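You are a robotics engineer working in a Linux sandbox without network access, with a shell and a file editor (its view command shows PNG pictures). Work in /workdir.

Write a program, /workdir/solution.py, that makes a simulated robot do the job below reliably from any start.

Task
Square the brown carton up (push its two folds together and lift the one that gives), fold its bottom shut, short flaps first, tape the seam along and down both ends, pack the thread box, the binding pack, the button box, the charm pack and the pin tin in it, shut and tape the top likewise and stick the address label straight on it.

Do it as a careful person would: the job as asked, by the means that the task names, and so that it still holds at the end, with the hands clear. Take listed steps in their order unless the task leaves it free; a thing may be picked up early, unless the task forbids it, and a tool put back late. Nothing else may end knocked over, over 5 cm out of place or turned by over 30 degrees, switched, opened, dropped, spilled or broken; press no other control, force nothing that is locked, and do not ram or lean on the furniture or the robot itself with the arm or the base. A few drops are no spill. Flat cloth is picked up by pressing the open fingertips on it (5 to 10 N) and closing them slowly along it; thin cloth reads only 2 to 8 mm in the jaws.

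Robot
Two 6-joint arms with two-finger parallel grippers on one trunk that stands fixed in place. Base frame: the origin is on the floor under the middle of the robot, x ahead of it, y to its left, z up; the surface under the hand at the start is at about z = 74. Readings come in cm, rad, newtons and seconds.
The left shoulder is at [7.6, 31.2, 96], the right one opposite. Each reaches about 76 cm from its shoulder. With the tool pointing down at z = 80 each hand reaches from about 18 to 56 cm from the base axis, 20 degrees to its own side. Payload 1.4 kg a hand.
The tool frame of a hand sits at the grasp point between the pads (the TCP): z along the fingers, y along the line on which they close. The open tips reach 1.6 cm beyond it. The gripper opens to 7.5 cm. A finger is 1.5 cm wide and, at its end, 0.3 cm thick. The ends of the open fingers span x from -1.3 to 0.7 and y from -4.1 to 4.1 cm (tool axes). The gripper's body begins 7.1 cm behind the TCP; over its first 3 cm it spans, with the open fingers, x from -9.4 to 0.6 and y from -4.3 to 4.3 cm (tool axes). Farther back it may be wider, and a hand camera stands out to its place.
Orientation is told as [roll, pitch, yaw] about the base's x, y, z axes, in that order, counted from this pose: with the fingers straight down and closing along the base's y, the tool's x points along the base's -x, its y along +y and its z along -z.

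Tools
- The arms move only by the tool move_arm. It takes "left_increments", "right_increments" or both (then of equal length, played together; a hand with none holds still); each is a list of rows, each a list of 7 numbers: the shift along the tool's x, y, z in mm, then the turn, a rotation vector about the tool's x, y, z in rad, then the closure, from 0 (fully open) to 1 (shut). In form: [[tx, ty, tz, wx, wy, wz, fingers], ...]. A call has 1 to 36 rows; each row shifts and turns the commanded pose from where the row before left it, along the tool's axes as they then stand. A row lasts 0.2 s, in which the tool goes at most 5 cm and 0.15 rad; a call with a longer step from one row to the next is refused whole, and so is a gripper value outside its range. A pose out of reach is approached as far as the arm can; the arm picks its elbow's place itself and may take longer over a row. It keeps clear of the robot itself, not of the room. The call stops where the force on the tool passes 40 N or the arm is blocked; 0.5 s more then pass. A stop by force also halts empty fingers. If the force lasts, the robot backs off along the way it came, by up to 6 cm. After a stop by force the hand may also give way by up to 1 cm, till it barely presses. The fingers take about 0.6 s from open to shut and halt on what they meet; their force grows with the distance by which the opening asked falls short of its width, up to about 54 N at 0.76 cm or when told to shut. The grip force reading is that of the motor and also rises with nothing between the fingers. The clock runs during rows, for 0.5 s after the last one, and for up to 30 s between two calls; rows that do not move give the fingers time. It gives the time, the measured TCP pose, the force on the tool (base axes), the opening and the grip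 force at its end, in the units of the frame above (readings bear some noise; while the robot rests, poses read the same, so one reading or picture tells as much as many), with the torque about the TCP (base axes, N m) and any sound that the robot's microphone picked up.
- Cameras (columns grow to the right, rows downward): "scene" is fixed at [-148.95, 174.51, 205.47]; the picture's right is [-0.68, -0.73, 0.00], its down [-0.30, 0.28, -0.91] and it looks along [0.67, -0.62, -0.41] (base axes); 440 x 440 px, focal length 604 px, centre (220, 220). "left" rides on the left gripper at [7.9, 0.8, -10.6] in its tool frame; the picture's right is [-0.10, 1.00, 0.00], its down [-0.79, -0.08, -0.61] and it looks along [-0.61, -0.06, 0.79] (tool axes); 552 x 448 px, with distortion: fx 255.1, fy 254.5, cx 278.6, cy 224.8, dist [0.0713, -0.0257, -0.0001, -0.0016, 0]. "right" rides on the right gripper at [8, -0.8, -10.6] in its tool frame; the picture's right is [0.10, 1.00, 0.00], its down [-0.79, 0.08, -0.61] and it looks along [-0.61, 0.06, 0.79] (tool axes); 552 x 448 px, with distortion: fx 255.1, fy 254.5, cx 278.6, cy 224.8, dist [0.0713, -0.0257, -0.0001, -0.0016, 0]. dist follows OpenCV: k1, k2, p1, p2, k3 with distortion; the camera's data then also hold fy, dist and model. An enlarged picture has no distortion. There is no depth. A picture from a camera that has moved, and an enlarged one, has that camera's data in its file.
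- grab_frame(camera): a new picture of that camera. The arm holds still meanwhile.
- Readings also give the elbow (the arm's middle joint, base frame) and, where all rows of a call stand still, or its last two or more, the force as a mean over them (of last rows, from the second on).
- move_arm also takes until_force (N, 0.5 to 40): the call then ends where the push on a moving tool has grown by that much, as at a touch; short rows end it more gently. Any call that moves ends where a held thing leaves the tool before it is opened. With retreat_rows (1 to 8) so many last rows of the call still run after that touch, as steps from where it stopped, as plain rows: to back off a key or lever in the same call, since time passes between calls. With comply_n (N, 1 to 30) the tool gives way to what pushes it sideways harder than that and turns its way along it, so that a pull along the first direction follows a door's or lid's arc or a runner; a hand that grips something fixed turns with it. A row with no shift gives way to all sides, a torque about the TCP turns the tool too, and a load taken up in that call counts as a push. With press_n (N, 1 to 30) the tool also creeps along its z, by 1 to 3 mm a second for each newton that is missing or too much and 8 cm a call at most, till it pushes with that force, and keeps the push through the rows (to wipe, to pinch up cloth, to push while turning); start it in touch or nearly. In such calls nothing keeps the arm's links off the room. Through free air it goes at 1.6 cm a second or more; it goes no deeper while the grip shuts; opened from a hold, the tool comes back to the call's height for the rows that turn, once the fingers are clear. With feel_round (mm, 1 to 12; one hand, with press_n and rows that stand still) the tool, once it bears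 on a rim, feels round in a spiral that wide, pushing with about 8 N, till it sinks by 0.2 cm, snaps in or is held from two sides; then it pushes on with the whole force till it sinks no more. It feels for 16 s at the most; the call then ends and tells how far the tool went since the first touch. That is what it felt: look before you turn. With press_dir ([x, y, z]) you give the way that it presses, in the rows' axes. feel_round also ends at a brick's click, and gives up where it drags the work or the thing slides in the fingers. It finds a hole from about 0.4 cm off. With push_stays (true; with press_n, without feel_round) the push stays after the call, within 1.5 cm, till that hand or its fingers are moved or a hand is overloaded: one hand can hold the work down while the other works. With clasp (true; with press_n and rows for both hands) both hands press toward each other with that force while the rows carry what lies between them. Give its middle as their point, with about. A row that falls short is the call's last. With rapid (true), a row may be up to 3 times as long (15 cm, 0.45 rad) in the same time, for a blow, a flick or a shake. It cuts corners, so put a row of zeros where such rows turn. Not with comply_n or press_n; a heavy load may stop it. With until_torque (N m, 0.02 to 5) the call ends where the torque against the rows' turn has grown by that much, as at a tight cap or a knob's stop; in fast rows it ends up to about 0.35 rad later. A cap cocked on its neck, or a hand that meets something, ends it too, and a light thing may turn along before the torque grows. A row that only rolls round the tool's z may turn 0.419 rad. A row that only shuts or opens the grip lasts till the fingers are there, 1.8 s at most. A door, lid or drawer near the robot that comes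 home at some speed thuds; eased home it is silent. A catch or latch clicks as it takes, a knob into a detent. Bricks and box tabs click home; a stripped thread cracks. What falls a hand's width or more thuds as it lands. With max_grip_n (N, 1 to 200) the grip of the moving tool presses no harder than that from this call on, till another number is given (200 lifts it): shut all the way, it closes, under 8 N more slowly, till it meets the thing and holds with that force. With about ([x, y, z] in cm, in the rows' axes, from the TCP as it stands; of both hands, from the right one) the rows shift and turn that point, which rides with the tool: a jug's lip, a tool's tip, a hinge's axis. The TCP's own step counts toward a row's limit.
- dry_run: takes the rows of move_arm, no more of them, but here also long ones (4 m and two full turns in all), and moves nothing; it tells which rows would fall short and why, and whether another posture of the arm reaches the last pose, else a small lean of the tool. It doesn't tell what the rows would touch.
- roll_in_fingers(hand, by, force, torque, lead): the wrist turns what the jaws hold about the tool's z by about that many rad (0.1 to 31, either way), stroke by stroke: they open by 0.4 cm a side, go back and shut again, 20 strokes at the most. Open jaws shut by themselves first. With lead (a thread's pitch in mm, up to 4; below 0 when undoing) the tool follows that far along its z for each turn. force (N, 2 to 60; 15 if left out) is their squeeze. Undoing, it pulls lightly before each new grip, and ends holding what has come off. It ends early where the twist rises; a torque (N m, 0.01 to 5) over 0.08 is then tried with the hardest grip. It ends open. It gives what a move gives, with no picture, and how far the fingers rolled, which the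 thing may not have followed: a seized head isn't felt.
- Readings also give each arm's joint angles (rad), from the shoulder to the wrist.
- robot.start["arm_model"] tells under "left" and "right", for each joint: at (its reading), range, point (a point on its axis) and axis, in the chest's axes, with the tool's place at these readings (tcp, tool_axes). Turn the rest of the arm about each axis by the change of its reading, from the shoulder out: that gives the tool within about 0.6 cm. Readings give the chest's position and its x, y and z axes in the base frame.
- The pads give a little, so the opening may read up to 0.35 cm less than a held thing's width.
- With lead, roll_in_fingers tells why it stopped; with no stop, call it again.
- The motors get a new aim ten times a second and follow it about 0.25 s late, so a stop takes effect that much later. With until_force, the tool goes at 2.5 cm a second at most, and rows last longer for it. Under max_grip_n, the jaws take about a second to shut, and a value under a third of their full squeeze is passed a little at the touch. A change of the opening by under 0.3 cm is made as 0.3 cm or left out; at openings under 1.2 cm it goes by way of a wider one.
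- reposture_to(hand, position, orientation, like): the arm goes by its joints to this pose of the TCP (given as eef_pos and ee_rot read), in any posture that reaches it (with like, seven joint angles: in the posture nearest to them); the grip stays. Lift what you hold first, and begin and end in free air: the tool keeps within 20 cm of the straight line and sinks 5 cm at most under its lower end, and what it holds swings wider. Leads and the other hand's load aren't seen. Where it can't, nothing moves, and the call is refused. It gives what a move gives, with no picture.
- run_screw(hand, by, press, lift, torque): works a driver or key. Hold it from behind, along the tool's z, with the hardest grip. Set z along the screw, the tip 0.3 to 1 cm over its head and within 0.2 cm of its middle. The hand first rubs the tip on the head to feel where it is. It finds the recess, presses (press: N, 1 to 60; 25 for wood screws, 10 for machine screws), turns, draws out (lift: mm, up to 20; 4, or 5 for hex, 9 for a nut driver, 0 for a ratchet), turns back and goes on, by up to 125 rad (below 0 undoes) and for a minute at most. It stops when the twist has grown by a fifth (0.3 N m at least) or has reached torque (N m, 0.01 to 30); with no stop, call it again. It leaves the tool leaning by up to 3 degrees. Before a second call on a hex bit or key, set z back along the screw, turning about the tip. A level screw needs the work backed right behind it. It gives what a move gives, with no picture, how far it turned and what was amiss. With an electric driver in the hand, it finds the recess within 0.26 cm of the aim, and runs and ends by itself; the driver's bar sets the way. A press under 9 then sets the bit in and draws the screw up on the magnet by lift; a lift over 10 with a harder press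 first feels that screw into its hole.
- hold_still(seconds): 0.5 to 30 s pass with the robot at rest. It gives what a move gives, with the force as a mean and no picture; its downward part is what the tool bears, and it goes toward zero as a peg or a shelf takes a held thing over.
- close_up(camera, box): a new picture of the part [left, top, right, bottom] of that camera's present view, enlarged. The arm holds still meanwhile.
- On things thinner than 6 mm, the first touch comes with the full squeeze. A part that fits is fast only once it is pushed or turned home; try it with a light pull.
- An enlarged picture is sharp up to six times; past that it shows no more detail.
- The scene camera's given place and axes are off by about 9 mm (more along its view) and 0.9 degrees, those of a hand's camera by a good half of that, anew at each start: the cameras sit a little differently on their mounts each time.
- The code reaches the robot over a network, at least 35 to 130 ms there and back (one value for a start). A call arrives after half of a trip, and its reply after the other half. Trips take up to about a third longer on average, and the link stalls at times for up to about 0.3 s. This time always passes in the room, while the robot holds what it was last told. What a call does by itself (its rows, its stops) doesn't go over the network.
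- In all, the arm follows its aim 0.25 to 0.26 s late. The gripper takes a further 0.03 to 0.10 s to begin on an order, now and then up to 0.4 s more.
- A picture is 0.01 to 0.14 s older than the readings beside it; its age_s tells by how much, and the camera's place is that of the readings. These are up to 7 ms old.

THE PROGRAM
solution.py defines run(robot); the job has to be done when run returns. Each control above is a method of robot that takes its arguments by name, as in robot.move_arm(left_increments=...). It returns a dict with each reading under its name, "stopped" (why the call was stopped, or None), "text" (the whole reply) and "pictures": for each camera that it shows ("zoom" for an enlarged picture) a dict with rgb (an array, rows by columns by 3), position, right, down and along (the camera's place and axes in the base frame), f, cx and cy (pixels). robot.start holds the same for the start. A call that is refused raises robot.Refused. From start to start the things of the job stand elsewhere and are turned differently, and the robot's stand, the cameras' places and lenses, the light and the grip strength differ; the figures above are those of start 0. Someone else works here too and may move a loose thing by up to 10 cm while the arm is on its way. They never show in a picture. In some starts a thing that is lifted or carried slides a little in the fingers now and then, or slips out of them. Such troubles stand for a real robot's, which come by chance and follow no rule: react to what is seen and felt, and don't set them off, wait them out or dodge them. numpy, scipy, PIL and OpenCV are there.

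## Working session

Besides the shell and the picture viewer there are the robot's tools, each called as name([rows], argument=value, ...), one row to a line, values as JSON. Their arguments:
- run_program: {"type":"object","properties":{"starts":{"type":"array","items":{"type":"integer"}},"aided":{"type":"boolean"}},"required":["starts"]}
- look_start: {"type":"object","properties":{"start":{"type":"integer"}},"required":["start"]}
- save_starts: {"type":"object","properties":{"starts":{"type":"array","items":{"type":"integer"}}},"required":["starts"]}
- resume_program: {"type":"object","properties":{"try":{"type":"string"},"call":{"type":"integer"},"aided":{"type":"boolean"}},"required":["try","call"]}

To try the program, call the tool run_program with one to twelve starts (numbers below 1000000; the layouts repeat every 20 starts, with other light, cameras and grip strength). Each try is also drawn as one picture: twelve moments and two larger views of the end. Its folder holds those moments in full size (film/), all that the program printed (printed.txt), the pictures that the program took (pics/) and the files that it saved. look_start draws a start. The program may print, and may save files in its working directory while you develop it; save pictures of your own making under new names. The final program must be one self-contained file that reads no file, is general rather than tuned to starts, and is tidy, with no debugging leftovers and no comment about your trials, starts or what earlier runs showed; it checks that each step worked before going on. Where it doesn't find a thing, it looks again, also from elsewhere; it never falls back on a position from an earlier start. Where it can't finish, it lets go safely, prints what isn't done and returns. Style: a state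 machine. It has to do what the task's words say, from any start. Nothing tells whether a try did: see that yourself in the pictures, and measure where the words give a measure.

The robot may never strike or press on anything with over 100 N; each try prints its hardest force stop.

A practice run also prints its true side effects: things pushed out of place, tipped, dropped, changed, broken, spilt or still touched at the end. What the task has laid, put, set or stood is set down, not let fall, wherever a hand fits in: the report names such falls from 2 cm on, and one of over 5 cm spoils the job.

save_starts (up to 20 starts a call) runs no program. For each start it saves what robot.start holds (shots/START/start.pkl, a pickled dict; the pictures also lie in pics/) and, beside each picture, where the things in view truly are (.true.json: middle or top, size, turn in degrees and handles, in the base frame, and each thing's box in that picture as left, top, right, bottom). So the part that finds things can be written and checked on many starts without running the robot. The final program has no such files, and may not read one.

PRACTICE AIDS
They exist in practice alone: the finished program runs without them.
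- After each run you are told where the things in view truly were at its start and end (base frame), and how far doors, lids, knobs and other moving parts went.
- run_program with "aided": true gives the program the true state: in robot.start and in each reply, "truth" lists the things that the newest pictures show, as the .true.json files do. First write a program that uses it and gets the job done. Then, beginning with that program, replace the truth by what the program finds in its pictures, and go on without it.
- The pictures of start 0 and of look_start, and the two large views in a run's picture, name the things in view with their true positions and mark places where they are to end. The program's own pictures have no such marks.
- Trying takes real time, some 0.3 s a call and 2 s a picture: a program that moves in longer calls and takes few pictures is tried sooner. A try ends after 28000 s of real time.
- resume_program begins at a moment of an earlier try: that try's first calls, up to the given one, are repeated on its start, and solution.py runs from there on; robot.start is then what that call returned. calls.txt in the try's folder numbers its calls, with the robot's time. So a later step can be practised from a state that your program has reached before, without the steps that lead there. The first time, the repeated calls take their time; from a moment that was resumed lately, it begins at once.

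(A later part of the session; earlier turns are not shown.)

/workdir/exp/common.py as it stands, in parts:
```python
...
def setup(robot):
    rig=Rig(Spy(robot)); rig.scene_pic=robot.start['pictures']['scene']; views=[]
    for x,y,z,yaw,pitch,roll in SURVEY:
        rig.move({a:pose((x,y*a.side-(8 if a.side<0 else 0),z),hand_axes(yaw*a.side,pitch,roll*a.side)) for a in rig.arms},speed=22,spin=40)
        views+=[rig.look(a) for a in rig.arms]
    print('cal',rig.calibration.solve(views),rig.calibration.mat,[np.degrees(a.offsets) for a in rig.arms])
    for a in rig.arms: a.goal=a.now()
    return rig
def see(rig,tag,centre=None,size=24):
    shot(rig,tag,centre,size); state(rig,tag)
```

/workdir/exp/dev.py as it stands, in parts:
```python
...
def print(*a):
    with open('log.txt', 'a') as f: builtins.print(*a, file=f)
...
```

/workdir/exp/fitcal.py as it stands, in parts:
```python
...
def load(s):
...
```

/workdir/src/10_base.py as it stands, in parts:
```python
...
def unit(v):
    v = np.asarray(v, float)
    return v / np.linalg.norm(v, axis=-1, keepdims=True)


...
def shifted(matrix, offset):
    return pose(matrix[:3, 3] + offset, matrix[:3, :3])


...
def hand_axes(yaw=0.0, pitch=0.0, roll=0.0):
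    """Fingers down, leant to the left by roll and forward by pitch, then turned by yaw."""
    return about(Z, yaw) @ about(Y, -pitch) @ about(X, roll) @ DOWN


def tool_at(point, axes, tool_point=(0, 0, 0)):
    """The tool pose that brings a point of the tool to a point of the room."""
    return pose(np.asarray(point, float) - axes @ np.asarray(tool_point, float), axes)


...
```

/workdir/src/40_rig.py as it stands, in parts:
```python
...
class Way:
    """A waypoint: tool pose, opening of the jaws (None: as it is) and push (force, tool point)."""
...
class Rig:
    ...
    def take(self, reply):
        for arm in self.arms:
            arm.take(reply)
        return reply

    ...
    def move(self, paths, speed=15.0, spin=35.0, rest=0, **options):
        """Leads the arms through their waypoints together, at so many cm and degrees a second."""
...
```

```bash
cd /workdir && cat src/30_view.py src/40_rig.py exp/dev.py exp/common.py exp/e4.py tools/build.py tools/last.sh tools/lib.py tools/mont.py
```

```text
# ---------------------------------------------------------------- pictures

class View:
    """A picture with the camera that took it."""

    def __init__(self, picture):
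        self.rgb = np.ascontiguousarray(picture["rgb"])
        axes = nearest_rotation(np.array([picture["right"], picture["down"], picture["along"]], float).T)
        self.told = pose(picture["position"], axes)
        self.camera = self.told
        self.focal = np.array([picture["f"], picture.get("fy", picture["f"])], float)
        self.centre = np.array([picture["cx"], picture["cy"]], float) - 0.5
        self.distortion = np.array(picture.get("dist", np.zeros(5)), float)
        self.size = np.array(self.rgb.shape[1::-1])

    @property
    def eye(self):
        return self.camera[:3, 3]

    def own_rays(self, pixels):
        """Directions of pixels in the camera's axes."""
        points = ((np.asarray(pixels, float) - self.centre) / self.focal).reshape(-1, 1, 2)
        plain = cv2.undistortPointsIter(points, np.eye(3), self.distortion, None, None, (3, 20, 1e-6))[:, 0]
        return np.c_[plain, np.ones(len(plain))]

    def on_level(self, pixels, height):
        """Where pixels meet a level plane."""
        rays = self.own_rays(pixels) @ self.camera[:3, :3].T
        return self.eye + rays * ((height - self.eye[2]) / np.minimum(rays[:, 2:], -1e-3))

    def project(self, points):
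        local = (np.asarray(points, float) - self.eye) @ self.camera[:3, :3]
        depth = np.maximum(local[..., 2], 1e-3)
        x, y = local[..., 0] / depth, local[..., 1] / depth
        k1, k2, p1, p2, _ = self.distortion
        r2 = np.minimum(x * x + y * y, 2.5)
        radial = 1 + k1 * r2 + k2 * r2 * r2
        bent = np.stack([x * radial + 2 * p1 * x * y + p2 * (r2 + 2 * x * x),
                         y * radial + p1 * (r2 + 2 * y * y) + 2 * p2 * x * y], -1)
        return np.clip(bent * self.focal + self.centre, -1e4, 1e4)

    def mat(self):
        """Mask of the green mat."""
        r, g, b = cv2.split(cv2.GaussianBlur(self.rgb.astype(np.float32), (0, 0), 1.5) + 4)
        green = ((g > 1.12 * r) & (b > 0.62 * g) & (b < 1.1 * g) & (g > 25)).astype(np.uint8)
        return cv2.morphologyEx(green, cv2.MORPH_CLOSE, np.ones((5, 5), np.uint8))

    def grid_ridges(self):
        """Rays to points on the mat's lines, and the normals of the planes through those lines."""
        grey = np.log(self.rgb[..., 0].astype(float) + self.rgb[..., 1] + 10)
        gx, gy, xx, xy, yy = (ndimage.gaussian_filter(grey, 1.3, order=order)
                              for order in ((0, 1), (1, 0), (0, 2), (1, 1), (2, 0)))
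        root = np.hypot((xx - yy) / 2, xy)
        across, lengthwise = root - (xx + yy) / 2, root + (xx + yy) / 2
        angle = 0.5 * np.arctan2(2 * xy, xx - yy)
        step = (gy * np.cos(angle) - gx * np.sin(angle)) / np.maximum(across, 1e-9)
        inside = cv2.erode(self.mat(), np.ones((7, 7), np.uint8), borderValue=0) > 0
        keep = inside & (across > 0.007) & (np.abs(step) < 0.55) & (np.abs(lengthwise) < 0.35 * across)
        if keep.sum() < 300:
            return None
        rows, columns = np.nonzero(keep)
        along = np.c_[np.cos(angle[keep]), np.sin(angle[keep])]
        pixels = np.c_[columns, rows] + step[keep, None] * along[:, ::-1] * (-1, 1)
        rays = self.own_rays(pixels)
        return rays, unit(np.cross(rays, self.own_rays(pixels + along)))


def fit_grid(ridges, guess, focal, yaw=None, span=2.5):
    """The camera's axes and place in the frame of the mat's grid (x and y up to whole squares)."""
    rays, normals = ridges
    steep = unit(rays @ guess[:3, :3].T)[:, 2] < -0.35
    rays, normals = rays[steep], normals[steep]
    if len(rays) < 300:
        return None
    if yaw is None:
        seen = normals @ guess[:3, :3].T
        yaw = np.angle(np.exp(4j * np.arctan2(seen[:, 0], -seen[:, 1])).sum()) / 4
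    axes = turn(-yaw * Z) @ guess[:3, :3]
    for scale in (0.15, 0.1, 0.06, 0.05, 0.04, 0.04):
        seen = normals @ axes.T
        family = (np.abs(seen[:, 1]) >= np.abs(seen[:, 0])).astype(int)
        lines = np.eye(3)[1 - family]
        error = (seen * lines).sum(1)
        slope = np.cross(seen, lines)
        weighted = slope / (1 + (error[:, None] / scale) ** 2) ** 2
        axes = turn(-np.linalg.solve(weighted.T @ slope + 0.5 * np.eye(3), weighted.T @ error)) @ axes
    rays, family = rays[np.abs(error) < 0.12], family[np.abs(error) < 0.12]
    across = np.eye(3)[family]
    seen = rays @ axes.T
    reach = (seen * across).sum(1) / -seen[:, 2]
    heights = guess[2, 3] - TABLE + np.arange(-span, span, 0.05)
    waves = np.exp(2j * np.pi / SQUARE * np.outer(heights, reach)) / (1 + unit(seen)[:, 2] ** -4)
    waves = waves @ across[:, :2]
    best = np.abs(waves).sum(1).argmax()
    place = np.r_[-np.angle(waves[best]) / (2 * np.pi) * SQUARE, heights[best]]
    for scale in (3, 2, 1.5, 1, 1, 0.7, 0.5, 0.5, 0.5):
        seen = rays @ axes.T
        reach = (seen * across).sum(1) / -seen[:, 2]
        gradient = place[2] * (across + np.outer(reach, Z)) / -seen[:, 2:]
        pixel = np.linalg.norm((gradient @ axes)[:, :2], axis=1) / focal + 1e-9
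        error = wrap(place[family] + place[2] * reach, SQUARE) / pixel
        slope = np.c_[across[:, :2], reach, np.cross(seen, gradient)] / pixel[:, None]
        clear = SQUARE / pixel > 7
        weighted = slope * (clear / (1 + (error / scale) ** 2) ** 2)[:, None]
        normal = weighted.T @ slope + 1e-3 * np.eye(6)
        step = -np.linalg.solve(normal, weighted.T @ error)
        place, axes = place + step[:3], turn(step[3:]) @ axes
    good = clear & (np.abs(error) < 0.7)
    spread = np.sqrt(np.diag(np.linalg.inv(normal)))
    if min(np.bincount(family[good], minlength=2)) < 120 or good.sum() < 0.68 * clear.sum():
        return None
    if spread[:3].max() > 0.05:
        return None
    return pose(place, axes), yaw


class Calibration:
    """Finds the arms' joint and camera errors, and the mat's pose, from sightings of the grid."""

    JOINT_SPREAD = np.radians([0.5, 0.7, 0.7, 2.0, 2.5, 3.5])
    MOUNT_SPREAD = np.array([0.008, 0.008, 0.008, 0.35, 0.35, 0.5])

    def __init__(self, arms):
        self.arms = arms
        self.sightings = []
        self.mat = None                # yaw and the two phases of the grid
        self.settled = False

    def camera(self, arm, view, offsets, mount):
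        tool = arm.chain(view.angles + offsets + view.sag)[0] @ view.unread
        mounted = view.mounted
        return tool @ pose(mounted[:3, 3] + mount[3:], turn(mount[:3]) @ mounted[:3, :3])

    def place(self, arm, view):
        """Gives a hand's picture its best camera pose."""
        chain = arm.chain(arm.angles)
        view.arm, view.angles, view.sag, view.opening = arm, arm.angles, arm.sag(*chain), arm.opening
        view.unread = inverse(chain[0]) @ arm.read
        view.mounted = inverse(arm.read) @ view.told
        view.grid = None
        guess = self.camera(arm, view, arm.offsets, arm.mount)
        ridges = view.grid_ridges()
        tilts = [(0, 0)] if self.settled else [(0, 0), (3, 0), (-3, 0), (0, 3), (0, -3)]
        for tilt in tilts if ridges else []:
            tilted = pose(guess[:3, 3], turn(np.radians([*tilt, 0])) @ guess[:3, :3])
            yaw = self.mat[0] if self.mat is not None else None
            found = fit_grid(ridges, tilted, view.focal[0], yaw, 0.6 if self.settled else 2.5)
            if found:
                view.grid = found[0]
                if self.mat is None:
                    self.mat = np.array([found[1], 0.0, 0.0])
                break
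        self.refresh(view)

    def miss(self, grid, camera, mat):
        """Turn and shift by which a sighting of the grid differs from a camera pose."""
        frame = turn(mat[0] * Z)
        shift = grid[:3, 3] - (camera[:3, 3] - (40, 0, TABLE)) @ frame
        shift[:2] = wrap(shift[:2] - mat[1:], SQUARE)
        return turn_vector(frame @ grid[:3, :3] @ camera[:3, :3].T), frame @ shift

    def refresh(self, view):
        view.camera = self.camera(view.arm, view, view.arm.offsets, view.arm.mount)
        view.exact = False
        if self.settled and view.grid is not None:
            rotation, shift = self.miss(view.grid, view.camera, self.mat)
            if np.linalg.norm(rotation) < 0.035 and np.linalg.norm(shift) < 0.8:
                view.camera = pose(view.eye + shift, turn(rotation) @ view.camera[:3, :3])
                view.exact = True

    def misses(self, values):
        rows = []
        for view in self.sightings:
            own = values[3:15] if view.arm is self.arms[0] else values[15:]
            camera = self.camera(view.arm, view, own[:6], own[6:])
            rows.append(np.concatenate(self.miss(view.grid, camera, values[:3])))
        return np.array(rows)

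    def solve(self, views):
        """Fits all errors to the views; returns how many of them agree for each arm."""
        self.sightings += [view for view in views if view.grid is not None]
        if not self.sightings:
            return [0, 0]
        spread = np.tile(np.r_[self.JOINT_SPREAD, self.MOUNT_SPREAD], 2)
        noise = np.array([0.004, 0.004, 0.0025, 0.08, 0.08, 0.09])

        def fit(values, used):
            def residuals(v):
                return np.r_[(self.misses(v) / noise * used).ravel(), v[3:] / spread]
            scale = np.r_[0.01, 0.3, 0.3, spread]
            return least_squares(residuals, values, loss="soft_l1", f_scale=2.5, x_scale=scale,
                                 ftol=1e-4, max_nfev=15).x

        values = np.r_[self.mat, np.concatenate([np.r_[arm.offsets, arm.mount] for arm in self.arms])]
        if not self.settled:
            values[0] -= np.median(self.misses(values)[:, 2])
            values = fit(values, np.array([1, 1, 1, 0, 0, 1]))
            shifts = self.misses(values)[:, 3:] @ turn(values[0] * Z)
            values[1:3] += np.angle(np.exp(2j * np.pi / SQUARE * shifts[:, :2]).sum(0)) * SQUARE / (2 * np.pi)
        values = fit(values, np.ones(6))
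        self.mat = values[:3]
        for arm, own in zip(self.arms, values[3:].reshape(2, 12)):
            arm.offsets, arm.mount = own[:6], own[6:]
        agree = np.abs(self.misses(values) / noise).max(1) < 4
        counts = [sum(ok for ok, view in zip(agree, self.sightings) if view.arm is arm) for arm in self.arms]
        self.settled = self.settled or (min(counts) >= 5 and agree.mean() > 0.7)
        return counts


# ---------------------------------------------------------------- moving

class Way:
    """A waypoint: tool pose, opening of the jaws (None: as it is) and push (force, tool point)."""

    def __init__(self, tool, opening=None, push=None):
        self.tool, self.opening, self.push = tool, opening, push


class Rig:
    """Both arms and the cameras, in true coordinates."""

    def __init__(self, robot):
        self.robot = robot
        self.left, self.right = self.arms = Arm("left", robot.start), Arm("right", robot.start)
        self.calibration = Calibration(self.arms)
        self.pushes = {arm: None for arm in self.arms}

    def take(self, reply):
        for arm in self.arms:
            arm.take(reply)
        return reply

    def rows(self, arm, ways, counts):
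        """The rows that lead an arm through its waypoints, and the state after each."""
        rows, states = [], []
        command, goal, push, closure = arm.command, arm.goal, self.pushes[arm], arm.closure
        for way, count in zip(ways, counts):
            target = closure if way.opening is None else float(np.clip(1 - way.opening / JAW, 0, 1))
            before = np.zeros(3) if push is None else np.asarray(push[0], float)
            after = np.zeros(3) if way.push is None else np.asarray(way.push[0], float)
            point = (way.push or push or (None, np.zeros(3)))[1]
            for share in np.arange(1, count + 1) / count:
                tool = between(goal, way.tool, share)
                pushing = (before + share * (after - before), point)
                aimed = arm.aim(tool, pushing)
                if arm.solve(aimed)[1] < 0.005:
                    raise Trouble("the %s hand cannot reach %s" % (arm.name, tool[:3, 3].round(1)))
                distance, angle = gap(command, aimed)
                if distance > 4.9 or angle > 0.148:
                    aimed = between(command, aimed, min(4.9 / (distance + 1e-9), 0.148 / (angle + 1e-9)))
                step = inverse(command) @ aimed
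                fingers = closure + share * (target - closure)
                rows.append([float(v) for v in (*step[:3, 3] * 10, *turn_vector(step[:3, :3]), fingers)])
                command = aimed
                states.append((command, tool, pushing, fingers))
            goal, push, closure = way.tool, way.push, target
        return rows, states

    def move(self, paths, speed=15.0, spin=35.0, rest=0, **options):
        """Leads the arms through their waypoints together, at so many cm and degrees a second."""
        paths = {arm: [w if isinstance(w, Way) else Way(w) for w in (p if isinstance(p, list) else [p])]
                 for arm, p in paths.items()}
        length = max(len(ways) for ways in paths.values())
        counts = np.ones(length, int)
        for arm, ways in paths.items():
            ways += [ways[-1]] * (length - len(ways) + rest)
            goal, aimed = arm.goal, arm.command
            for index, way in enumerate(ways[:length]):
                following = arm.aim(way.tool, way.push)
                distance, angle = np.maximum(gap(goal, way.tool), gap(aimed, following))
                needed = max(distance / speed, np.degrees(angle) / spin) / 0.2
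                counts[index] = max(counts[index], int(np.ceil(needed - 0.05)))
                goal, aimed = way.tool, following
        counts = [*counts, *[1] * rest]
        plans = {arm: self.rows(arm, ways, counts) for arm, ways in paths.items()}
        total = sum(counts)
        for first in range(0, total, 36):
            last = min(first + 36, total)
            rows = {arm.name + "_increments": plan[0][first:last] for arm, plan in plans.items()}
            reply = self.take(self.robot.move_arm(**rows, **options))
            for arm, plan in plans.items():
                arm.command, arm.goal, self.pushes[arm], arm.closure = plan[1][last - 1]
            if reply["stopped"] or "out of reach" in reply["text"]:
                for arm in plans:
                    arm.command, arm.goal, self.pushes[arm] = arm.read, arm.now(), None
                raise Trouble("an arm was stopped: " + (reply["stopped"] or "out of reach"))
        return reply

    def grip(self, openings, **options):
        """Sets the jaws and gives them time."""
        ways = {arm: Way(arm.goal, opening, self.pushes[arm]) for arm, opening in openings.items()}
        return self.move(ways, rest=3, **options)

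    def look(self, arm):
        view = View(self.robot.grab_frame(camera=arm.name)["pictures"][arm.name])
        self.calibration.place(arm, view)
        return view


# ======== dev helpers
import builtins, pickle, os
np.set_printoptions(precision=2, suppress=True, linewidth=220)
def print(*a):
    with open('log.txt', 'a') as f: builtins.print(*a, file=f)
class Spy:
    def __init__(s, robot):
        s._r = robot; s.start = robot.start; s.Refused = robot.Refused; s.n = 0; s.truth = robot.start.get('truth'); s.last = robot.start
    def __getattr__(s, name):
        f = getattr(s._r, name)
        def call(**k):
            r = f(**k); s.n += 1
            if r.get('truth'): s.truth = r['truth']
            if 'time_s' in r: s.last = r
            for line in r['text'].split('\n'):
                if any(w in line for w in ('sound', 'heard', 'short', 'stopped', 'left the', 'slid')): print('   !', s.n, line[:250])
            return r
        return call
SHOT = [0]
def shot(rig, tag, centre=None, size=22):
    robot = rig.robot; v = View(robot.start['pictures']['scene'] if 'scene' in robot.start.get('pictures', {}) else rig.scene_pic)
    c = np.array(centre if centre is not None else (40, -10, 86.)); uv = v.project(c); h = max(37, v.focal[0] * size / np.linalg.norm(c - v.eye)); h = min(h, 220)
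    uv = np.clip(uv, h, 440 - h)
    r = robot.close_up(camera='scene', box=[int(uv[0] - h), int(uv[1] - h), int(uv[0] + h), int(uv[1] + h)])
    SHOT[0] += 1; os.makedirs('s', exist_ok=True)
    cv2.imwrite(f's/{SHOT[0]:02d}_{tag}.png', r['pictures']['zoom']['rgb'][..., ::-1])
def things(rig): return {t['name']: t for t in (rig.robot.truth or [])}
def state(rig, tag=''):
    T = things(rig); s = f'[{rig.robot.n} t={rig.robot.last["time_s"]}] {tag}:'
    for n in ('brown carton', 'red tape gun'):
        if n in T: s += f' {n.split()[-1]} {T[n]["centre"]} yaw {T[n]["yaw"]} tilt {T[n]["tilt"]};'
    s += ' ' + ' '.join(''.join(w[0] for w in n.split()[2:]).replace('f', 'F', 1 if 'front' in n else 0) + '=' + str(int(t['now'])) for n, t in sorted(T.items()) if 'now' in t)
    for a in rig.arms:
        d = a.now(); s += f'\n      {a.name[0]} at {d[:3,3]} err {d[:3,3]-a.goal[:3,3]} rot {np.degrees(turn_vector(d[:3,:3]@a.goal[:3,:3].T)).round(1)} F {a.force.round(1)} op {a.opening}'
    print(s)
SURVEY=[(33,28,96,0,0,0),(38,16,92,-45,5,10),(46,22,93,-70,15,-10),(45,36,89,-10,5,-20),(36,42,88,50,15,10),(30,32,90,60,25,-20),(32,20,95,10,0,-10)]
def setup(robot):
    rig=Rig(Spy(robot)); rig.scene_pic=robot.start['pictures']['scene']; views=[]
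    for x,y,z,yaw,pitch,roll in SURVEY:
        rig.move({a:pose((x,y*a.side-(8 if a.side<0 else 0),z),hand_axes(yaw*a.side,pitch,roll*a.side)) for a in rig.arms},speed=22,spin=40)
        views+=[rig.look(a) for a in rig.arms]
    print('cal',rig.calibration.solve(views),rig.calibration.mat,[np.degrees(a.offsets) for a in rig.arms])
    for a in rig.arms: a.goal=a.now()
    return rig
def see(rig,tag,centre=None,size=24):
    shot(rig,tag,centre,size); state(rig,tag)
def run(robot):
    rig=setup(robot);L,R=rig.arms
    aL=hand_axes(0,0,-45);aR=hand_axes(0,0,0);tl=(-.1,0,1.6);tr=(-.1,0,1.0);x=39.5
    rig.move({L:[Way(tool_at((x,5,80),aL,tl),0),tool_at((x,4.3,74.2),aL,tl)],R:[Way(tool_at((x,-37.5,84),aR,tr),0),tool_at((x,-37.5,74.9),aR,tr)]})
    see(rig,'ready',(40,-15,80),28)
    def at(th,f,down=2.0):
        t=np.radians(th);fold=np.array([x,-20.4-16*np.cos(t),74.4+16*np.sin(t)]);left=np.array([x,3.2,74.2]);d=unit(fold-left)
        return {L:Way(tool_at(left,aL,tl),push=(d*(1,1,0)*f-Z*down,tl)),R:Way(tool_at(fold,aR,tr),push=(-d*f,tr))}
    for th,f in((2,3),(2,8),(3,12),(4,12),(5,16),(6,20),(8,20),(12,20),(20,15)):
        rig.move(at(th,f),speed=4,spin=10,rest=2); see(rig,f'th{th}f{f}',(40,-15,82),28)
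import sys,glob
parts=[open(f).read() for f in sorted(glob.glob('/workdir/src/*.py'))]
extra=sys.argv[1:]
if extra: parts+=[open('/workdir/exp/dev.py').read()]+[open(f).read() for f in extra]
src=''.join(parts).rstrip()+'\n'
compile(src,'solution.py','exec')
open('/workdir/solution.py','w').write(src)
#!/bin/bash
# usage: last.sh [cols scale] : show log of the last run and montage of its shots
D=$(ls -td /workdir/runs/*/ | head -1); echo $D
cut -c1-220 $D/log.txt | ${FILTER:-cat}; tail -5 $D/printed.txt
ls $D/s/*.png >/dev/null 2>&1 && python3 /workdir/tools/mont.py /workdir/v/a.png ${1:-5} ${2:-0.8} $(ls $D/s/*.png)
import glob,pickle,sys,os,time,json
for _f in sorted(glob.glob('/workdir/src/*.py')): exec(compile(open(_f).read(),_f,'exec'))
np.set_printoptions(precision=2,suppress=True,linewidth=220)
def start(s): return pickle.load(open(f'/workdir/shots/{s}/start.pkl','rb'))
import sys
from PIL import Image
def mont(files,out,cols,scale=1.0,crop=None,label=True):
    from PIL import ImageDraw
    ims=[]
    for f in files:
        im=Image.open(f).convert('RGB') if isinstance(f,str) else f
        if crop: im=im.crop(crop)
        im=im.resize((int(im.width*scale),int(im.height*scale)),Image.LANCZOS)
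        if label and isinstance(f,str):
            d=ImageDraw.Draw(im); t='/'.join(f.split('/')[-3:]); d.rectangle([0,0,6*len(t)+4,11],fill=(0,0,0)); d.text((2,0),t,fill=(255,255,0))
        ims.append(im)
    w=max(i.width for i in ims);h=max(i.height for i in ims)
    rows=(len(ims)+cols-1)//cols
    M=Image.new('RGB',(w*cols,h*rows))
    for k,i in enumerate(ims): M.paste(i,((k%cols)*w,(k//cols)*h))
    M.save(out)
if __name__=='__main__':
    out=sys.argv[1];cols=int(sys.argv[2]);scale=float(sys.argv[3])
    fs=sys.argv[4:];crop=None
    if ',' in fs[0]: crop=tuple(int(x) for x in fs[0].split(','));fs=fs[1:]
    mont(fs,out,cols,scale,crop)
```

View /workdir/start0/pics/000_scene.png

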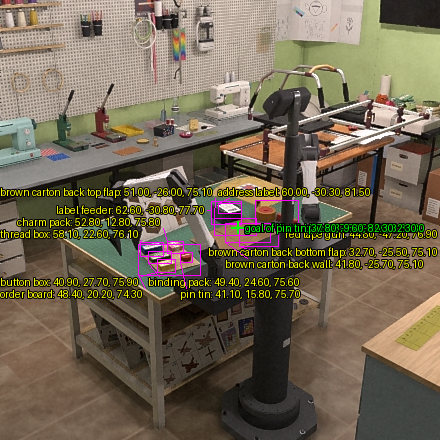

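```bash
cd /workdir && tools/last.sh 5 0.7 | tail -32; ls shots/16 shots/16/pics; python3 -c "
import json
d=json.load(open('shots/16/pics/'+sorted(__import__('os').listdir('shots/16/pics'))[-1])) if 0 else None
import glob
for f in glob.glob('shots/16/pics/*scene*true.json'):
    for t in json.load(open(f)) if isinstance(json.load(open(f)),list) else json.load(open(f))['things']: print(t)
"
```

```text
/workdir/runs/008_start16/
cal [np.int64(7), np.int64(6)] [-0.   -1.63  3.  ] [array([-0.15, -0.91, -0.13, -1.86, -0.54, -4.71]), array([-0.8 , -0.45, -0.6 , -1.16, -3.06,  0.11])]
[23 t=20.2] ready: carton [39.5, -8.5, 74.2] yaw -90.0 tilt 0; gun [44.9, -47.0, 76.9] yaw 0.0 tilt 0; bw=178 lbf=0 ltf=0 lw=2 rbf=0 rtf=0 rw=2
      l at [39.45  5.66 75.46] err [0.05 0.22 0.13] rot [-0.1  0.1  0. ] F [-2.   0.7  1.2] op 0.0
      r at [ 39.33 -37.27  76.11] err [-0.07  0.23  0.21] rot [ 0.1 -0.5  0. ] F [-0.4  0.3  0.7] op 0.0
[25 t=22.2] th2f3: carton [39.5, -8.3, 74.2] yaw -90.0 tilt 0; gun [44.9, -47.0, 76.9] yaw 0.0 tilt 0; bw=178 lbf=0 ltf=0 lw=2 rbf=0 rtf=0 rw=2
      l at [39.36  4.41 75.48] err [-0.04  0.08  0.15] rot [-0.4 -0.1 -0.1] F [-1.3  3.   1.4] op 0.0
      r at [ 39.3  -35.65  76.  ] err [-0.1   0.74  0.04] rot [ 2.2  0.1 -0. ] F [ 0.2 -2.4  0.8] op 0.0
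[27 t=24.1] th2f8: carton [39.5, -8.3, 74.2] yaw -90.0 tilt 0; gun [44.9, -47.0, 76.9] yaw 0.0 tilt 0; bw=178 lbf=0 ltf=0 lw=2 rbf=0 rtf=0 rw=2
      l at [39.29  4.28 75.55] err [-0.11 -0.05  0.22] rot [-0.6  0.1 -0.1] F [-0.5  8.2  1.1] op 0.0
      r at [ 39.25 -35.5   75.97] err [-0.15  0.89  0.02] rot [ 2.4  0.3 -0.1] F [ 1.6 -7.9  0.2] op 0.0
[29 t=25.8] th3f12: carton [39.5, -8.3, 74.2] yaw -90.0 tilt 0; gun [44.9, -47.0, 76.9] yaw 0.0 tilt 0; bw=178 lbf=0 ltf=0 lw=2 rbf=0 rtf=0 rw=2
      l at [39.24  4.21 75.58] err [-0.16 -0.12  0.25] rot [-0.8  0.  -0.3] F [-2.4 12.4  2.2] op 0.0
      r at [ 39.24 -35.37  76.08] err [-0.16  1.01 -0.16] rot [2.7 0.3 0. ] F [  0.1 -11.6  -0.6] op 0.0
[31 t=27.2] th4f12: carton [39.5, -8.3, 74.2] yaw -90.0 tilt 0; gun [44.9, -47.0, 76.9] yaw 0.0 tilt 0; bw=178 lbf=0 ltf=0 lw=2 rbf=0 rtf=0 rw=2
      l at [39.25  4.21 75.57] err [-0.15 -0.12  0.24] rot [-0.7  0.  -0.3] F [-1.5 11.9  2.3] op 0.0
      r at [ 39.18 -35.36  76.2 ] err [-0.22  1.   -0.32] rot [2.7 0.3 0. ] F [  1.6 -11.8  -1.3] op 0.0
[33 t=28.9] th5f16: carton [39.5, -8.3, 74.2] yaw -90.0 tilt 0; gun [44.9, -47.0, 76.9] yaw 0.0 tilt 0; bw=176 lbf=0 ltf=0 lw=3 rbf=0 rtf=0 rw=3
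      l at [39.48  4.08 75.62] err [ 0.08 -0.25  0.29] rot [-1.  -0.1 -0.6] F [-2.1 14.9  1.4] op 0.0
      r at [ 39.37 -35.27  76.45] err [-0.03  1.07 -0.34] rot [ 2.9  0.3 -0. ] F [ -0.7 -14.6  -0.2] op 0.0
[35 t=30.6] th6f20: carton [39.5, -8.3, 74.2] yaw -90.0 tilt 0; gun [44.9, -47.0, 76.9] yaw 0.0 tilt 0; bw=174 lbf=0 ltf=0 lw=5 rbf=0 rtf=0 rw=5
      l at [39.4   3.98 75.69] err [ 0.   -0.35  0.35] rot [-1.3 -0.1 -0.5] F [-1.1 19.7  1.9] op 0.0
      r at [ 39.28 -35.09  76.99] err [-0.12  1.23 -0.08] rot [3.1 0.1 0. ] F [  2.2 -19.7   0.2] op 0.0
[37 t=32.0] th8f20: carton [39.5, -8.3, 74.2] yaw -90.0 tilt 0; gun [44.9, -47.0, 76.9] yaw 0.0 tilt 0; bw=172 lbf=0 ltf=0 lw=7 rbf=0 rtf=0 rw=7
      l at [39.4   3.96 75.69] err [ 0.   -0.37  0.35] rot [-1.3 -0.1 -0.6] F [-0.8 18.4  1.7] op 0.0
      r at [ 39.19 -35.06  77.51] err [-0.21  1.18 -0.12] rot [3.2 0.1 0. ] F [  1.1 -18.6   0.1] op 0.0
[39 t=33.5] th12f20: carton [39.5, -8.4, 74.2] yaw -90.0 tilt 0; gun [44.9, -47.0, 76.9] yaw 0.0 tilt 0; bw=169 lbf=0 ltf=0 lw=11 rbf=0 rtf=0 rw=11
      l at [39.39  3.95 75.69] err [-0.01 -0.38  0.36] rot [-1.3 -0.2 -0.6] F [-1.  18.3  1.3] op 0.0
      r at [ 39.13 -34.92  78.5 ] err [-0.27  1.13 -0.22] rot [ 3.2  0.3 -0.1] F [  0.1 -18.8   1.1] op 0.0
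[41 t=35.4] th20f15: carton [39.5, -8.4, 74.2] yaw -90.0 tilt 0; bbf=0 bw=161 lbf=0 ltf=0 lw=18 rbf=0 rtf=0 rw=18
      l at [39.52  4.01 75.65] err [ 0.12 -0.32  0.32] rot [-1.4 -0.6 -0.2] F [-0.7 13.1  0.6] op 0.0
      r at [ 39.01 -34.57  80.56] err [-0.39  0.86 -0.32] rot [2.5 0.5 0. ] F [  0.5 -14.    0.9] op 0.0
shots/16:
pics
start.pkl

shots/16/pics:
000_left.json
000_left.png
000_left.true.json
000_right.json
000_right.png
000_right.true.json
000_scene.json
000_scene.png
000_scene.true.json
{'name': 'brown carton', 'centre': [39.5, -8.5, 74.2], 'size': [23.0, 10.1, 0.4], 'yaw': -90.0, 'tilt': 0, 'foot_top_z': [74.0, 74.3]}
{'name': 'thread box', 'centre': [56.0, 25.0, 76.1], 'size': [9.2, 5.0, 3.1], 'yaw': -90.0, 'tilt': 0, 'foot_top_z': [74.6, 77.7], 'box': [143, 204, 180, 223]}
{'name': 'brown carton inside', 'top': [35.0, -8.5, 82.3], 'size': [21.8, 14.8], 'yaw': -90.0}
{'name': 'binding pack', 'centre': [47.0, 25.0, 75.6], 'size': [9.5, 4.5, 2.0], 'yaw': -90.0, 'tilt': 0, 'foot_top_z': [74.6, 76.6], 'box': [109, 214, 144, 232]}
{'name': 'button box', 'centre': [38.0, 26.0, 75.9], 'size': [6.8, 4.2, 2.6], 'yaw': -90.0, 'tilt': 0, 'foot_top_z': [74.6, 77.2], 'box': [71, 217, 101, 238]}
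{'name': 'charm pack', 'centre': [53.0, 14.3, 75.8], 'size': [5.6, 5.6, 2.4], 'yaw': -90.0, 'tilt': 0, 'foot_top_z': [74.6, 77.0], 'box': [154, 218, 189, 238]}
{'name': 'pin tin', 'centre': [41.0, 14.5, 75.7], 'size': [5.4, 5.4, 2.3], 'yaw': -90.0, 'tilt': 0, 'foot_top_z': [74.6, 76.9], 'box': [105, 229, 132, 247]}
{'name': 'address label', 'centre': [59.9, -31.0, 81.5], 'size': [7.6, 11.4, 0.0], 'yaw': -90.0, 'tilt': 0, 'foot_top_z': [81.4, 81.6], 'box': [308, 236, 400, 264]}
{'name': 'brown carton front bottom flap', 'centre': [30.4, -8.5, 74.2], 'handles': [[27.1, -4.8, 74.2]], 'moves': 'turns', 'axis': [0.0, 1.0, 0.0], 'pivot': [34.4, -8.5, 74.2], 'now': 0.0, 'shut_open': [90.0, 0.0], 'box': [66, 276, 121, 327]}
{'name': 'brown carton left bottom flap', 'centre': [30.8, -5.0, 74.8], 'handles': [[27.5, -7.6, 74.9]], 'moves': 'turns', 'axis': [0.0, -1.0, 0.03], 'pivot': [34.8, -5.0, 74.8], 'now': 0.0, 'shut_open': [90.0, 0.0], 'box': [68, 264, 149, 302]}
{'name': 'brown carton left wall', 'centre': [39.5, -5.0, 74.8], 'moves': 'turns', 'axis': [-1.0, 0.0, 0.0], 'pivot': [39.5, -13.0, 74.9], 'now': 2.0, 'shut_open': [90.0, 0.0], 'box': [111, 254, 202, 289]}
{'name': 'brown carton back bottom flap', 'centre': [30.4, -24.5, 75.1], 'handles': [[27.1, -28.2, 75.1]], 'moves': 'turns', 'axis': [0.0, -1.0, 0.0], 'pivot': [34.4, -24.5, 75.1], 'now': 0.0, 'shut_open': [90.0, 0.0], 'box': [99, 290, 231, 373]}
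{'name': 'order board', 'centre': [47.0, 20.5, 74.3], 'size': [20.0, 26.0, 0.6], 'yaw': -90.0, 'tilt': 0, 'foot_top_z': [74.0, 74.6], 'box': [63, 218, 207, 257]}
{'name': 'brown carton back wall', 'centre': [39.5, -24.5, 75.1], 'moves': 'turns', 'axis': [-1.0, 0.0, 0.0], 'pivot': [39.5, -36.0, 74.9], 'now': 178.0, 'shut_open': [90.0, 0.0], 'box': [148, 275, 299, 352]}
{'name': 'brown carton right bottom flap', 'centre': [30.8, -28.0, 74.5], 'handles': [[27.5, -25.4, 74.4]], 'moves': 'turns', 'axis': [0.0, 1.0, -0.03], 'pivot': [34.8, -28.0, 74.5], 'now': -0.0, 'shut_open': [90.0, 0.0], 'box': [121, 326, 234, 375]}
{'name': 'brown carton right wall', 'centre': [39.5, -28.0, 74.5], 'moves': 'turns', 'axis': [-1.0, 0.0, 0.0], 'pivot': [39.5, -20.0, 74.3], 'now': 2.0, 'shut_open': [90.0, 0.0], 'box': [234, 330, 297, 354]}
```

```bash
cd /workdir && cat > exp/e5.py <<'EOF'
def run(robot):
    rig=setup(robot);L,R=rig.arms
    aL=hand_axes(0,0,-45);aR=hand_axes(0,0,0);tl=(-.1,0,1.6);tr=(-.1,0,1.0);x=39.5
    rig.move({L:[Way(tool_at((x,5,80),aL,tl),0),tool_at((x,4.3,74.2),aL,tl)],R:[Way(tool_at((x,-37.5,84),aR,tr),0),tool_at((x,-37.5,74.9),aR,tr)]})
    def at(th,f,down=2.0,roll=0):
        t=np.radians(th);fold=np.array([x,-20.2-15.7*np.cos(t),74.4+15.7*np.sin(t)]);left=np.array([x,3.2,74.2]);d=unit(fold-left)
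        return {L:Way(tool_at(left,aL,tl),push=(d*(1,1,0)*f-Z*down,tl)),R:Way(tool_at(fold,hand_axes(0,0,roll),tr),push=(-d*f,tr))}
    for th,f,r in((2,3,0),(5,16,0),(8,20,0),(12,18,0),(20,13,0)):
        rig.move(at(th,f),speed=4,spin=10)
    see(rig,'20',(40,-15,82),28)
    for th,f,r in((30,9,0),(45,6,5),(60,4,10),(75,3,20),(90,2,30),(105,2,40),(120,2,50)):
        rig.move(at(th,f,roll=r),speed=6,spin=20,rest=1); see(rig,f'th{th}f{f}',(40,-12,84),28)
    rig.robot.hold_still(seconds=2)
    for th,f,r in((105,0,40),(90,0,30),(75,0,20)):
        rig.move(at(th,f,roll=r),speed=6,spin=20,rest=1); see(rig,f'th{th}f{f}',(40,-12,84),28)
    rig.move({R:shifted(R.goal,(0,-10,5)),L:shifted(L.goal,(0,3,8))}); see(rig,'free',(40,-12,84),28)
    rig.take(rig.robot.hold_still(seconds=10)); see(rig,'10s',(40,-12,84),28)
EOF
python3 tools/build.py exp/common.py exp/e5.py
```

```text
(no output)
```

run_program(starts=[16], aided=true)

```text
start 16: the program ran to its end; ended at 60 s after 53 calls; force stops 0; side effects: none; picture: runs/009_start16/film.png
truly, at the start (base frame, cm): brown carton middle [39.5, -8.5, 74.2], turned -90.0 degrees; thread box middle [56.0, 25.0, 76.1], turned -90.0 degrees; brown carton inside top [35.0, -8.5, 82.3], turned -90.0 degrees; binding pack middle [47.0, 25.0, 75.6], turned -90.0 degrees; button box middle [38.0, 26.0, 75.9], turned -90.0 degrees; charm pack middle [53.0, 14.3, 75.8], turned -90.0 degrees; pin tin middle [41.0, 14.5, 75.7], turned -90.0 degrees; address label middle [59.9, -31.0, 81.5], turned -90.0 degrees; brown carton front bottom flap middle [30.4, -8.5, 74.2], turned to 0.0 degrees (shut 90.0, open 0.0); brown carton left bottom flap middle [30.8, -5.0, 74.8], turned to 0.0 degrees (shut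 90.0, open 0.0); brown carton left wall middle [39.5, -5.0, 74.8], turned to 2.0 degrees (shut 90.0, open 0.0); brown carton back bottom flap middle [30.4, -24.5, 75.1], turned to 0.0 degrees (shut 90.0, open 0.0); order board middle [47.0, 20.5, 74.3], turned -90.0 degrees; brown carton back wall middle [39.5, -24.5, 75.1], turned to 178.0 degrees (shut 90.0, open 0.0); brown carton right bottom flap middle [30.8, -28.0, 74.5], turned to -0.0 degrees (shut 90.0, open 0.0); brown carton right wall middle [39.5, -28.0, 74.5], turned to 2.0 degrees (shut 90.0, open 0.0)
truly, at the end (base frame, cm): brown carton middle [38.8, -8.5, 74.2], turned -93.0 degrees; thread box middle [56.0, 25.0, 76.1], turned -90.0 degrees; brown carton inside top [34.4, -8.3, 82.3], turned -93.0 degrees; binding pack middle [47.0, 25.0, 75.6], turned -90.0 degrees; button box middle [38.0, 26.0, 75.9], turned -90.0 degrees; charm pack middle [53.0, 14.3, 75.8], turned -90.0 degrees; pin tin middle [41.0, 14.5, 75.7], turned -90.0 degrees; address label middle [59.9, -31.0, 81.5], turned -90.0 degrees; brown carton left wall middle [39.3, 0.7, 82.1], turned to 72.3 degrees (shut 90.0, open 0.0); brown carton left bottom flap middle [30.6, 1.2, 82.1], turned to 0.0 degrees (shut 90.0, open 0.0); brown carton left top flap middle [48.0, 0.2, 82.0], turned to 1.3 degrees (shut 90.0, open 0.0); order board middle [47.0, 20.5, 74.3], turned -90.0 degrees; brown carton right wall middle [38.1, -22.6, 81.9], turned to 72.3 degrees (shut 90.0, open 0.0); brown carton front bottom flap middle [29.7, -8.1, 74.2], turned to 0.2 degrees (shut 90.0, open 0.0); brown carton right top flap middle [46.9, -23.0, 81.9], turned to -0.0 degrees (shut 90.0, open 0.0); brown carton front top flap middle [48.0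, -9.0, 74.2], turned to 0.2 degrees (shut 90.0, open 0.0)
truly, parts that move: brown carton front bottom flap turns from 90 (shut) to 0 (open) degrees: 0 at the start, 0 to 0.2 on the way, 0.2 at the end; brown carton left bottom flap turns from 90 (shut) to 0 (open) degrees: 0 at the start, 0 to 0 on the way, 0 at the end; brown carton left wall turns from 90 (shut) to 0 (open) degrees: 2 at the start, 2 to 127.6 on the way, 72.3 at the end; brown carton back bottom flap turns from 90 (shut) to 0 (open) degrees: 0 at the start, 0 to 0 on the way, 0 at the end; brown carton back wall turns from 90 (shut) to 0 (open) degrees: 178 at the start, 52.4 to 178 on the way, 103.6 at the end; brown carton right bottom flap turns from 90 (shut) to 0 (open) degrees: -0 at the start, -0 to -0 on the way, -0 at the end; brown carton right wall turns from 90 (shut) to 0 (open) degrees: 2 at the start, 2 to 127.6 on the way, 72.3 at the end; brown carton right top flap turns from 90 (shut) to 0 (open) degrees: -0 at the start, -0 to -0 on the way, -0 at the end
```

```bash
cd /workdir && tools/last.sh 5 0.7
```

```text
/workdir/runs/009_start16/
cal [np.int64(7), np.int64(6)] [-0.    3.45  8.07] [array([-0.1 , -0.96, -0.21, -1.71, -0.51, -4.7 ]), array([-0.77, -0.49, -0.55, -1.17, -3.02,  0.14])]
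[28 t=27.7] 20: carton [39.6, -8.2, 74.2] yaw -90.0 tilt 0; bbf=0 bw=161 lbf=0 ltf=0 lw=18 rbf=0 rtf=0 rw=18
      l at [39.53  4.18 75.63] err [ 0.13 -0.15  0.3 ] rot [-1.1 -0.4 -0.3] F [ 1.  12.7  2.4] op 0.0
      r at [ 39.25 -34.42  80.42] err [-0.15  0.54 -0.35] rot [1.5 0.7 0.2] F [ -1.  -12.4   0.9] op 0.0
[30 t=29.2] th30f9: carton [39.5, -8.2, 74.2] yaw -90.0 tilt 0; bbf=0 bw=151 lbf=0 ltf=0 lw=29 rbf=0 rtf=0 rw=29
      l at [39.58  4.28 75.58] err [ 0.18 -0.06  0.25] rot [-1.  -0.5 -0.1] F [0.7 9.1 2.4] op 0.0
      r at [ 39.22 -33.37  83.1 ] err [-0.18  0.42 -0.15] rot [0.6 0.3 0.2] F [-2.6 -7.3  1.3] op 0.0
[32 t=30.9] th45f6: carton [39.5, -8.3, 74.2] yaw -90.0 tilt 0; bbf=0 bw=136 lbf=0 ltf=0 lw=43 rbf=0 rtf=0 rw=43
      l at [39.56  4.32 75.55] err [ 0.16 -0.01  0.22] rot [-0.8 -0.2  0.3] F [0.7 6.6 2.1] op 0.0
      r at [ 39.25 -31.23  86.42] err [-0.15  0.16 -0.07] rot [-0.   0.5  0.2] F [-1.7 -4.1  3.4] op 0.0
[34 t=32.7] th60f4: carton [39.6, -8.3, 74.2] yaw -90.0 tilt 0; bbf=0 bw=121 lbf=0 ltf=0 lw=58 rbf=0 rtf=0 rw=58
      l at [39.59  4.37 75.53] err [0.19 0.04 0.2 ] rot [-0.6 -0.2  0.3] F [-0.1  3.9  0.8] op 0.0
      r at [ 39.26 -28.37  88.96] err [-0.14 -0.14 -0.02] rot [-0.4  0.2  0.3] F [ 3.4 -3.3  2.4] op 0.0
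[36 t=34.4] th75f3: carton [39.6, -8.3, 74.2] yaw -90.0 tilt 0; bbf=0 bw=105 lbf=0 ltf=0 lw=74 rbf=0 rtf=0 rw=74
      l at [39.59  4.41 75.5 ] err [0.19 0.08 0.17] rot [-0.6 -0.3  0.1] F [-0.2  3.4  2.3] op 0.0
      r at [ 39.22 -24.51  90.47] err [-0.18  0.09 -0.04] rot [0.3 0.1 0.3] F [ 2.4 -1.9  1.4] op 0.0
[38 t=36.2] th90f2: carton [39.7, -8.3, 74.6] yaw -90.0 tilt 1; bbf=0 bw=92 lbf=0 ltf=0 lw=87 rbf=0 rtf=0 rw=87
      l at [39.59  4.42 75.49] err [0.19 0.09 0.16] rot [-0.4 -0.3  0.4] F [2.4 1.5 2.3] op 0.0
      r at [ 39.41 -20.97  90.85] err [ 0.01 -0.27 -0.12] rot [-0.7 -0.2  0.2] F [ 0.9 -2.5  1. ] op 0.0
[40 t=37.9] th105f2: carton [39.6, -8.3, 75.5] yaw -90.0 tilt 5; bw=78 Fbf=0 lbf=0 ltf=0 lw=101 rbf=0 rtf=0 rw=101
      l at [39.59  4.42 75.49] err [0.19 0.09 0.16] rot [-0.4 -0.3  0.4] F [0.8 2.3 2. ] op 0.0
      r at [ 39.41 -17.    90.18] err [ 0.01 -0.22 -0.15] rot [-0.8 -0.1  0.1] F [ 0.8 -0.7  0.5] op 0.0
[42 t=39.6] th120f2: carton [39.0, -10.0, 74.9] yaw -93.0 tilt 3; btf=0 bw=52 lbf=0 ltf=1 lw=127 rbf=0 rtf=0 rw=127
      l at [39.58  4.44 75.48] err [0.18 0.11 0.15] rot [-0.6 -0.2  0.4] F [-1.   2.   1.4] op 0.0
      r at [ 39.44 -14.12  88.  ] err [ 0.04 -1.01 -0.64] rot [-2.5  0.3 -0.3] F [-1.7 -3.4  0.5] op 0.0
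[45 t=43.9] th105f0: carton [38.8, -8.5, 74.2] yaw -93.0 tilt 0; bw=72 Fbf=0 lbf=0 ltf=1 lw=107 rbf=0 rtf=0 rw=107
      l at [39.59  4.46 75.46] err [0.19 0.13 0.13] rot [-0.3 -0.4  0.2] F [-1.9  1.7  2.6] op 0.0
      r at [ 39.2  -16.67  90.12] err [-0.2   0.11 -0.21] rot [-0.1  0.6 -0.2] F [-0.2  0.  -0.8] op 0.0
[47 t=45.7] th90f0: carton [38.8, -8.5, 74.2] yaw -93.0 tilt 0; btf=0 bw=88 lbf=0 ltf=1 lw=91 rbf=0 rtf=0 rw=91
      l at [39.6   4.46 75.46] err [0.2  0.13 0.13] rot [-0.3 -0.3  0.2] F [-1.3  1.6  2.8] op 0.0
      r at [ 39.37 -20.64  90.8 ] err [-0.03  0.06 -0.17] rot [-0.   0.5 -0.3] F [-0.2  1.4 -0.6] op 0.0
[49 t=47.4] th75f0: carton [38.8, -8.5, 74.2] yaw -93.0 tilt 0; btf=0 bw=103 lbf=0 ltf=1 lw=76 rbf=0 rtf=0 rw=76
      l at [39.6   4.46 75.46] err [0.2  0.13 0.13] rot [-0.3 -0.3  0.2] F [-1.2  0.9  2.6] op 0.0
      r at [ 39.32 -24.4   90.39] err [-0.08  0.21 -0.12] rot [ 0.1  0.3 -0.2] F [ 1.4  0.5 -0.5] op 0.0
[51 t=49.0] free: carton [38.8, -8.5, 74.2] yaw -93.0 tilt 0; Fbf=0 Ftf=0 lbf=0 ltf=1 lw=72 rtf=0 rw=72
      l at [39.21  7.33 83.07] err [-0.19  0.   -0.26] rot [0.3 0.3 0. ] F [ 1.6 -0.6 -1.5] op 0.0
      r at [ 39.44 -34.46  95.46] err [ 0.04  0.14 -0.04] rot [-0.  -0.1 -0.1] F [-4.6  1.6 -2. ] op 0.0
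[53 t=59.7] 10s: carton [38.8, -8.5, 74.2] yaw -93.0 tilt 0; Fbf=0 Ftf=0 lbf=0 ltf=1 lw=72 rtf=0 rw=72
      l at [39.21  7.33 83.06] err [-0.19 -0.   -0.27] rot [0.3 0.3 0.1] F [ 0.4 -0.3 -0.4] op 0.0
      r at [ 39.47 -34.48  95.47] err [ 0.07  0.12 -0.03] rot [-0.  -0.2 -0.2] F [-1.2  0.4 -0.4] op 0.0
```

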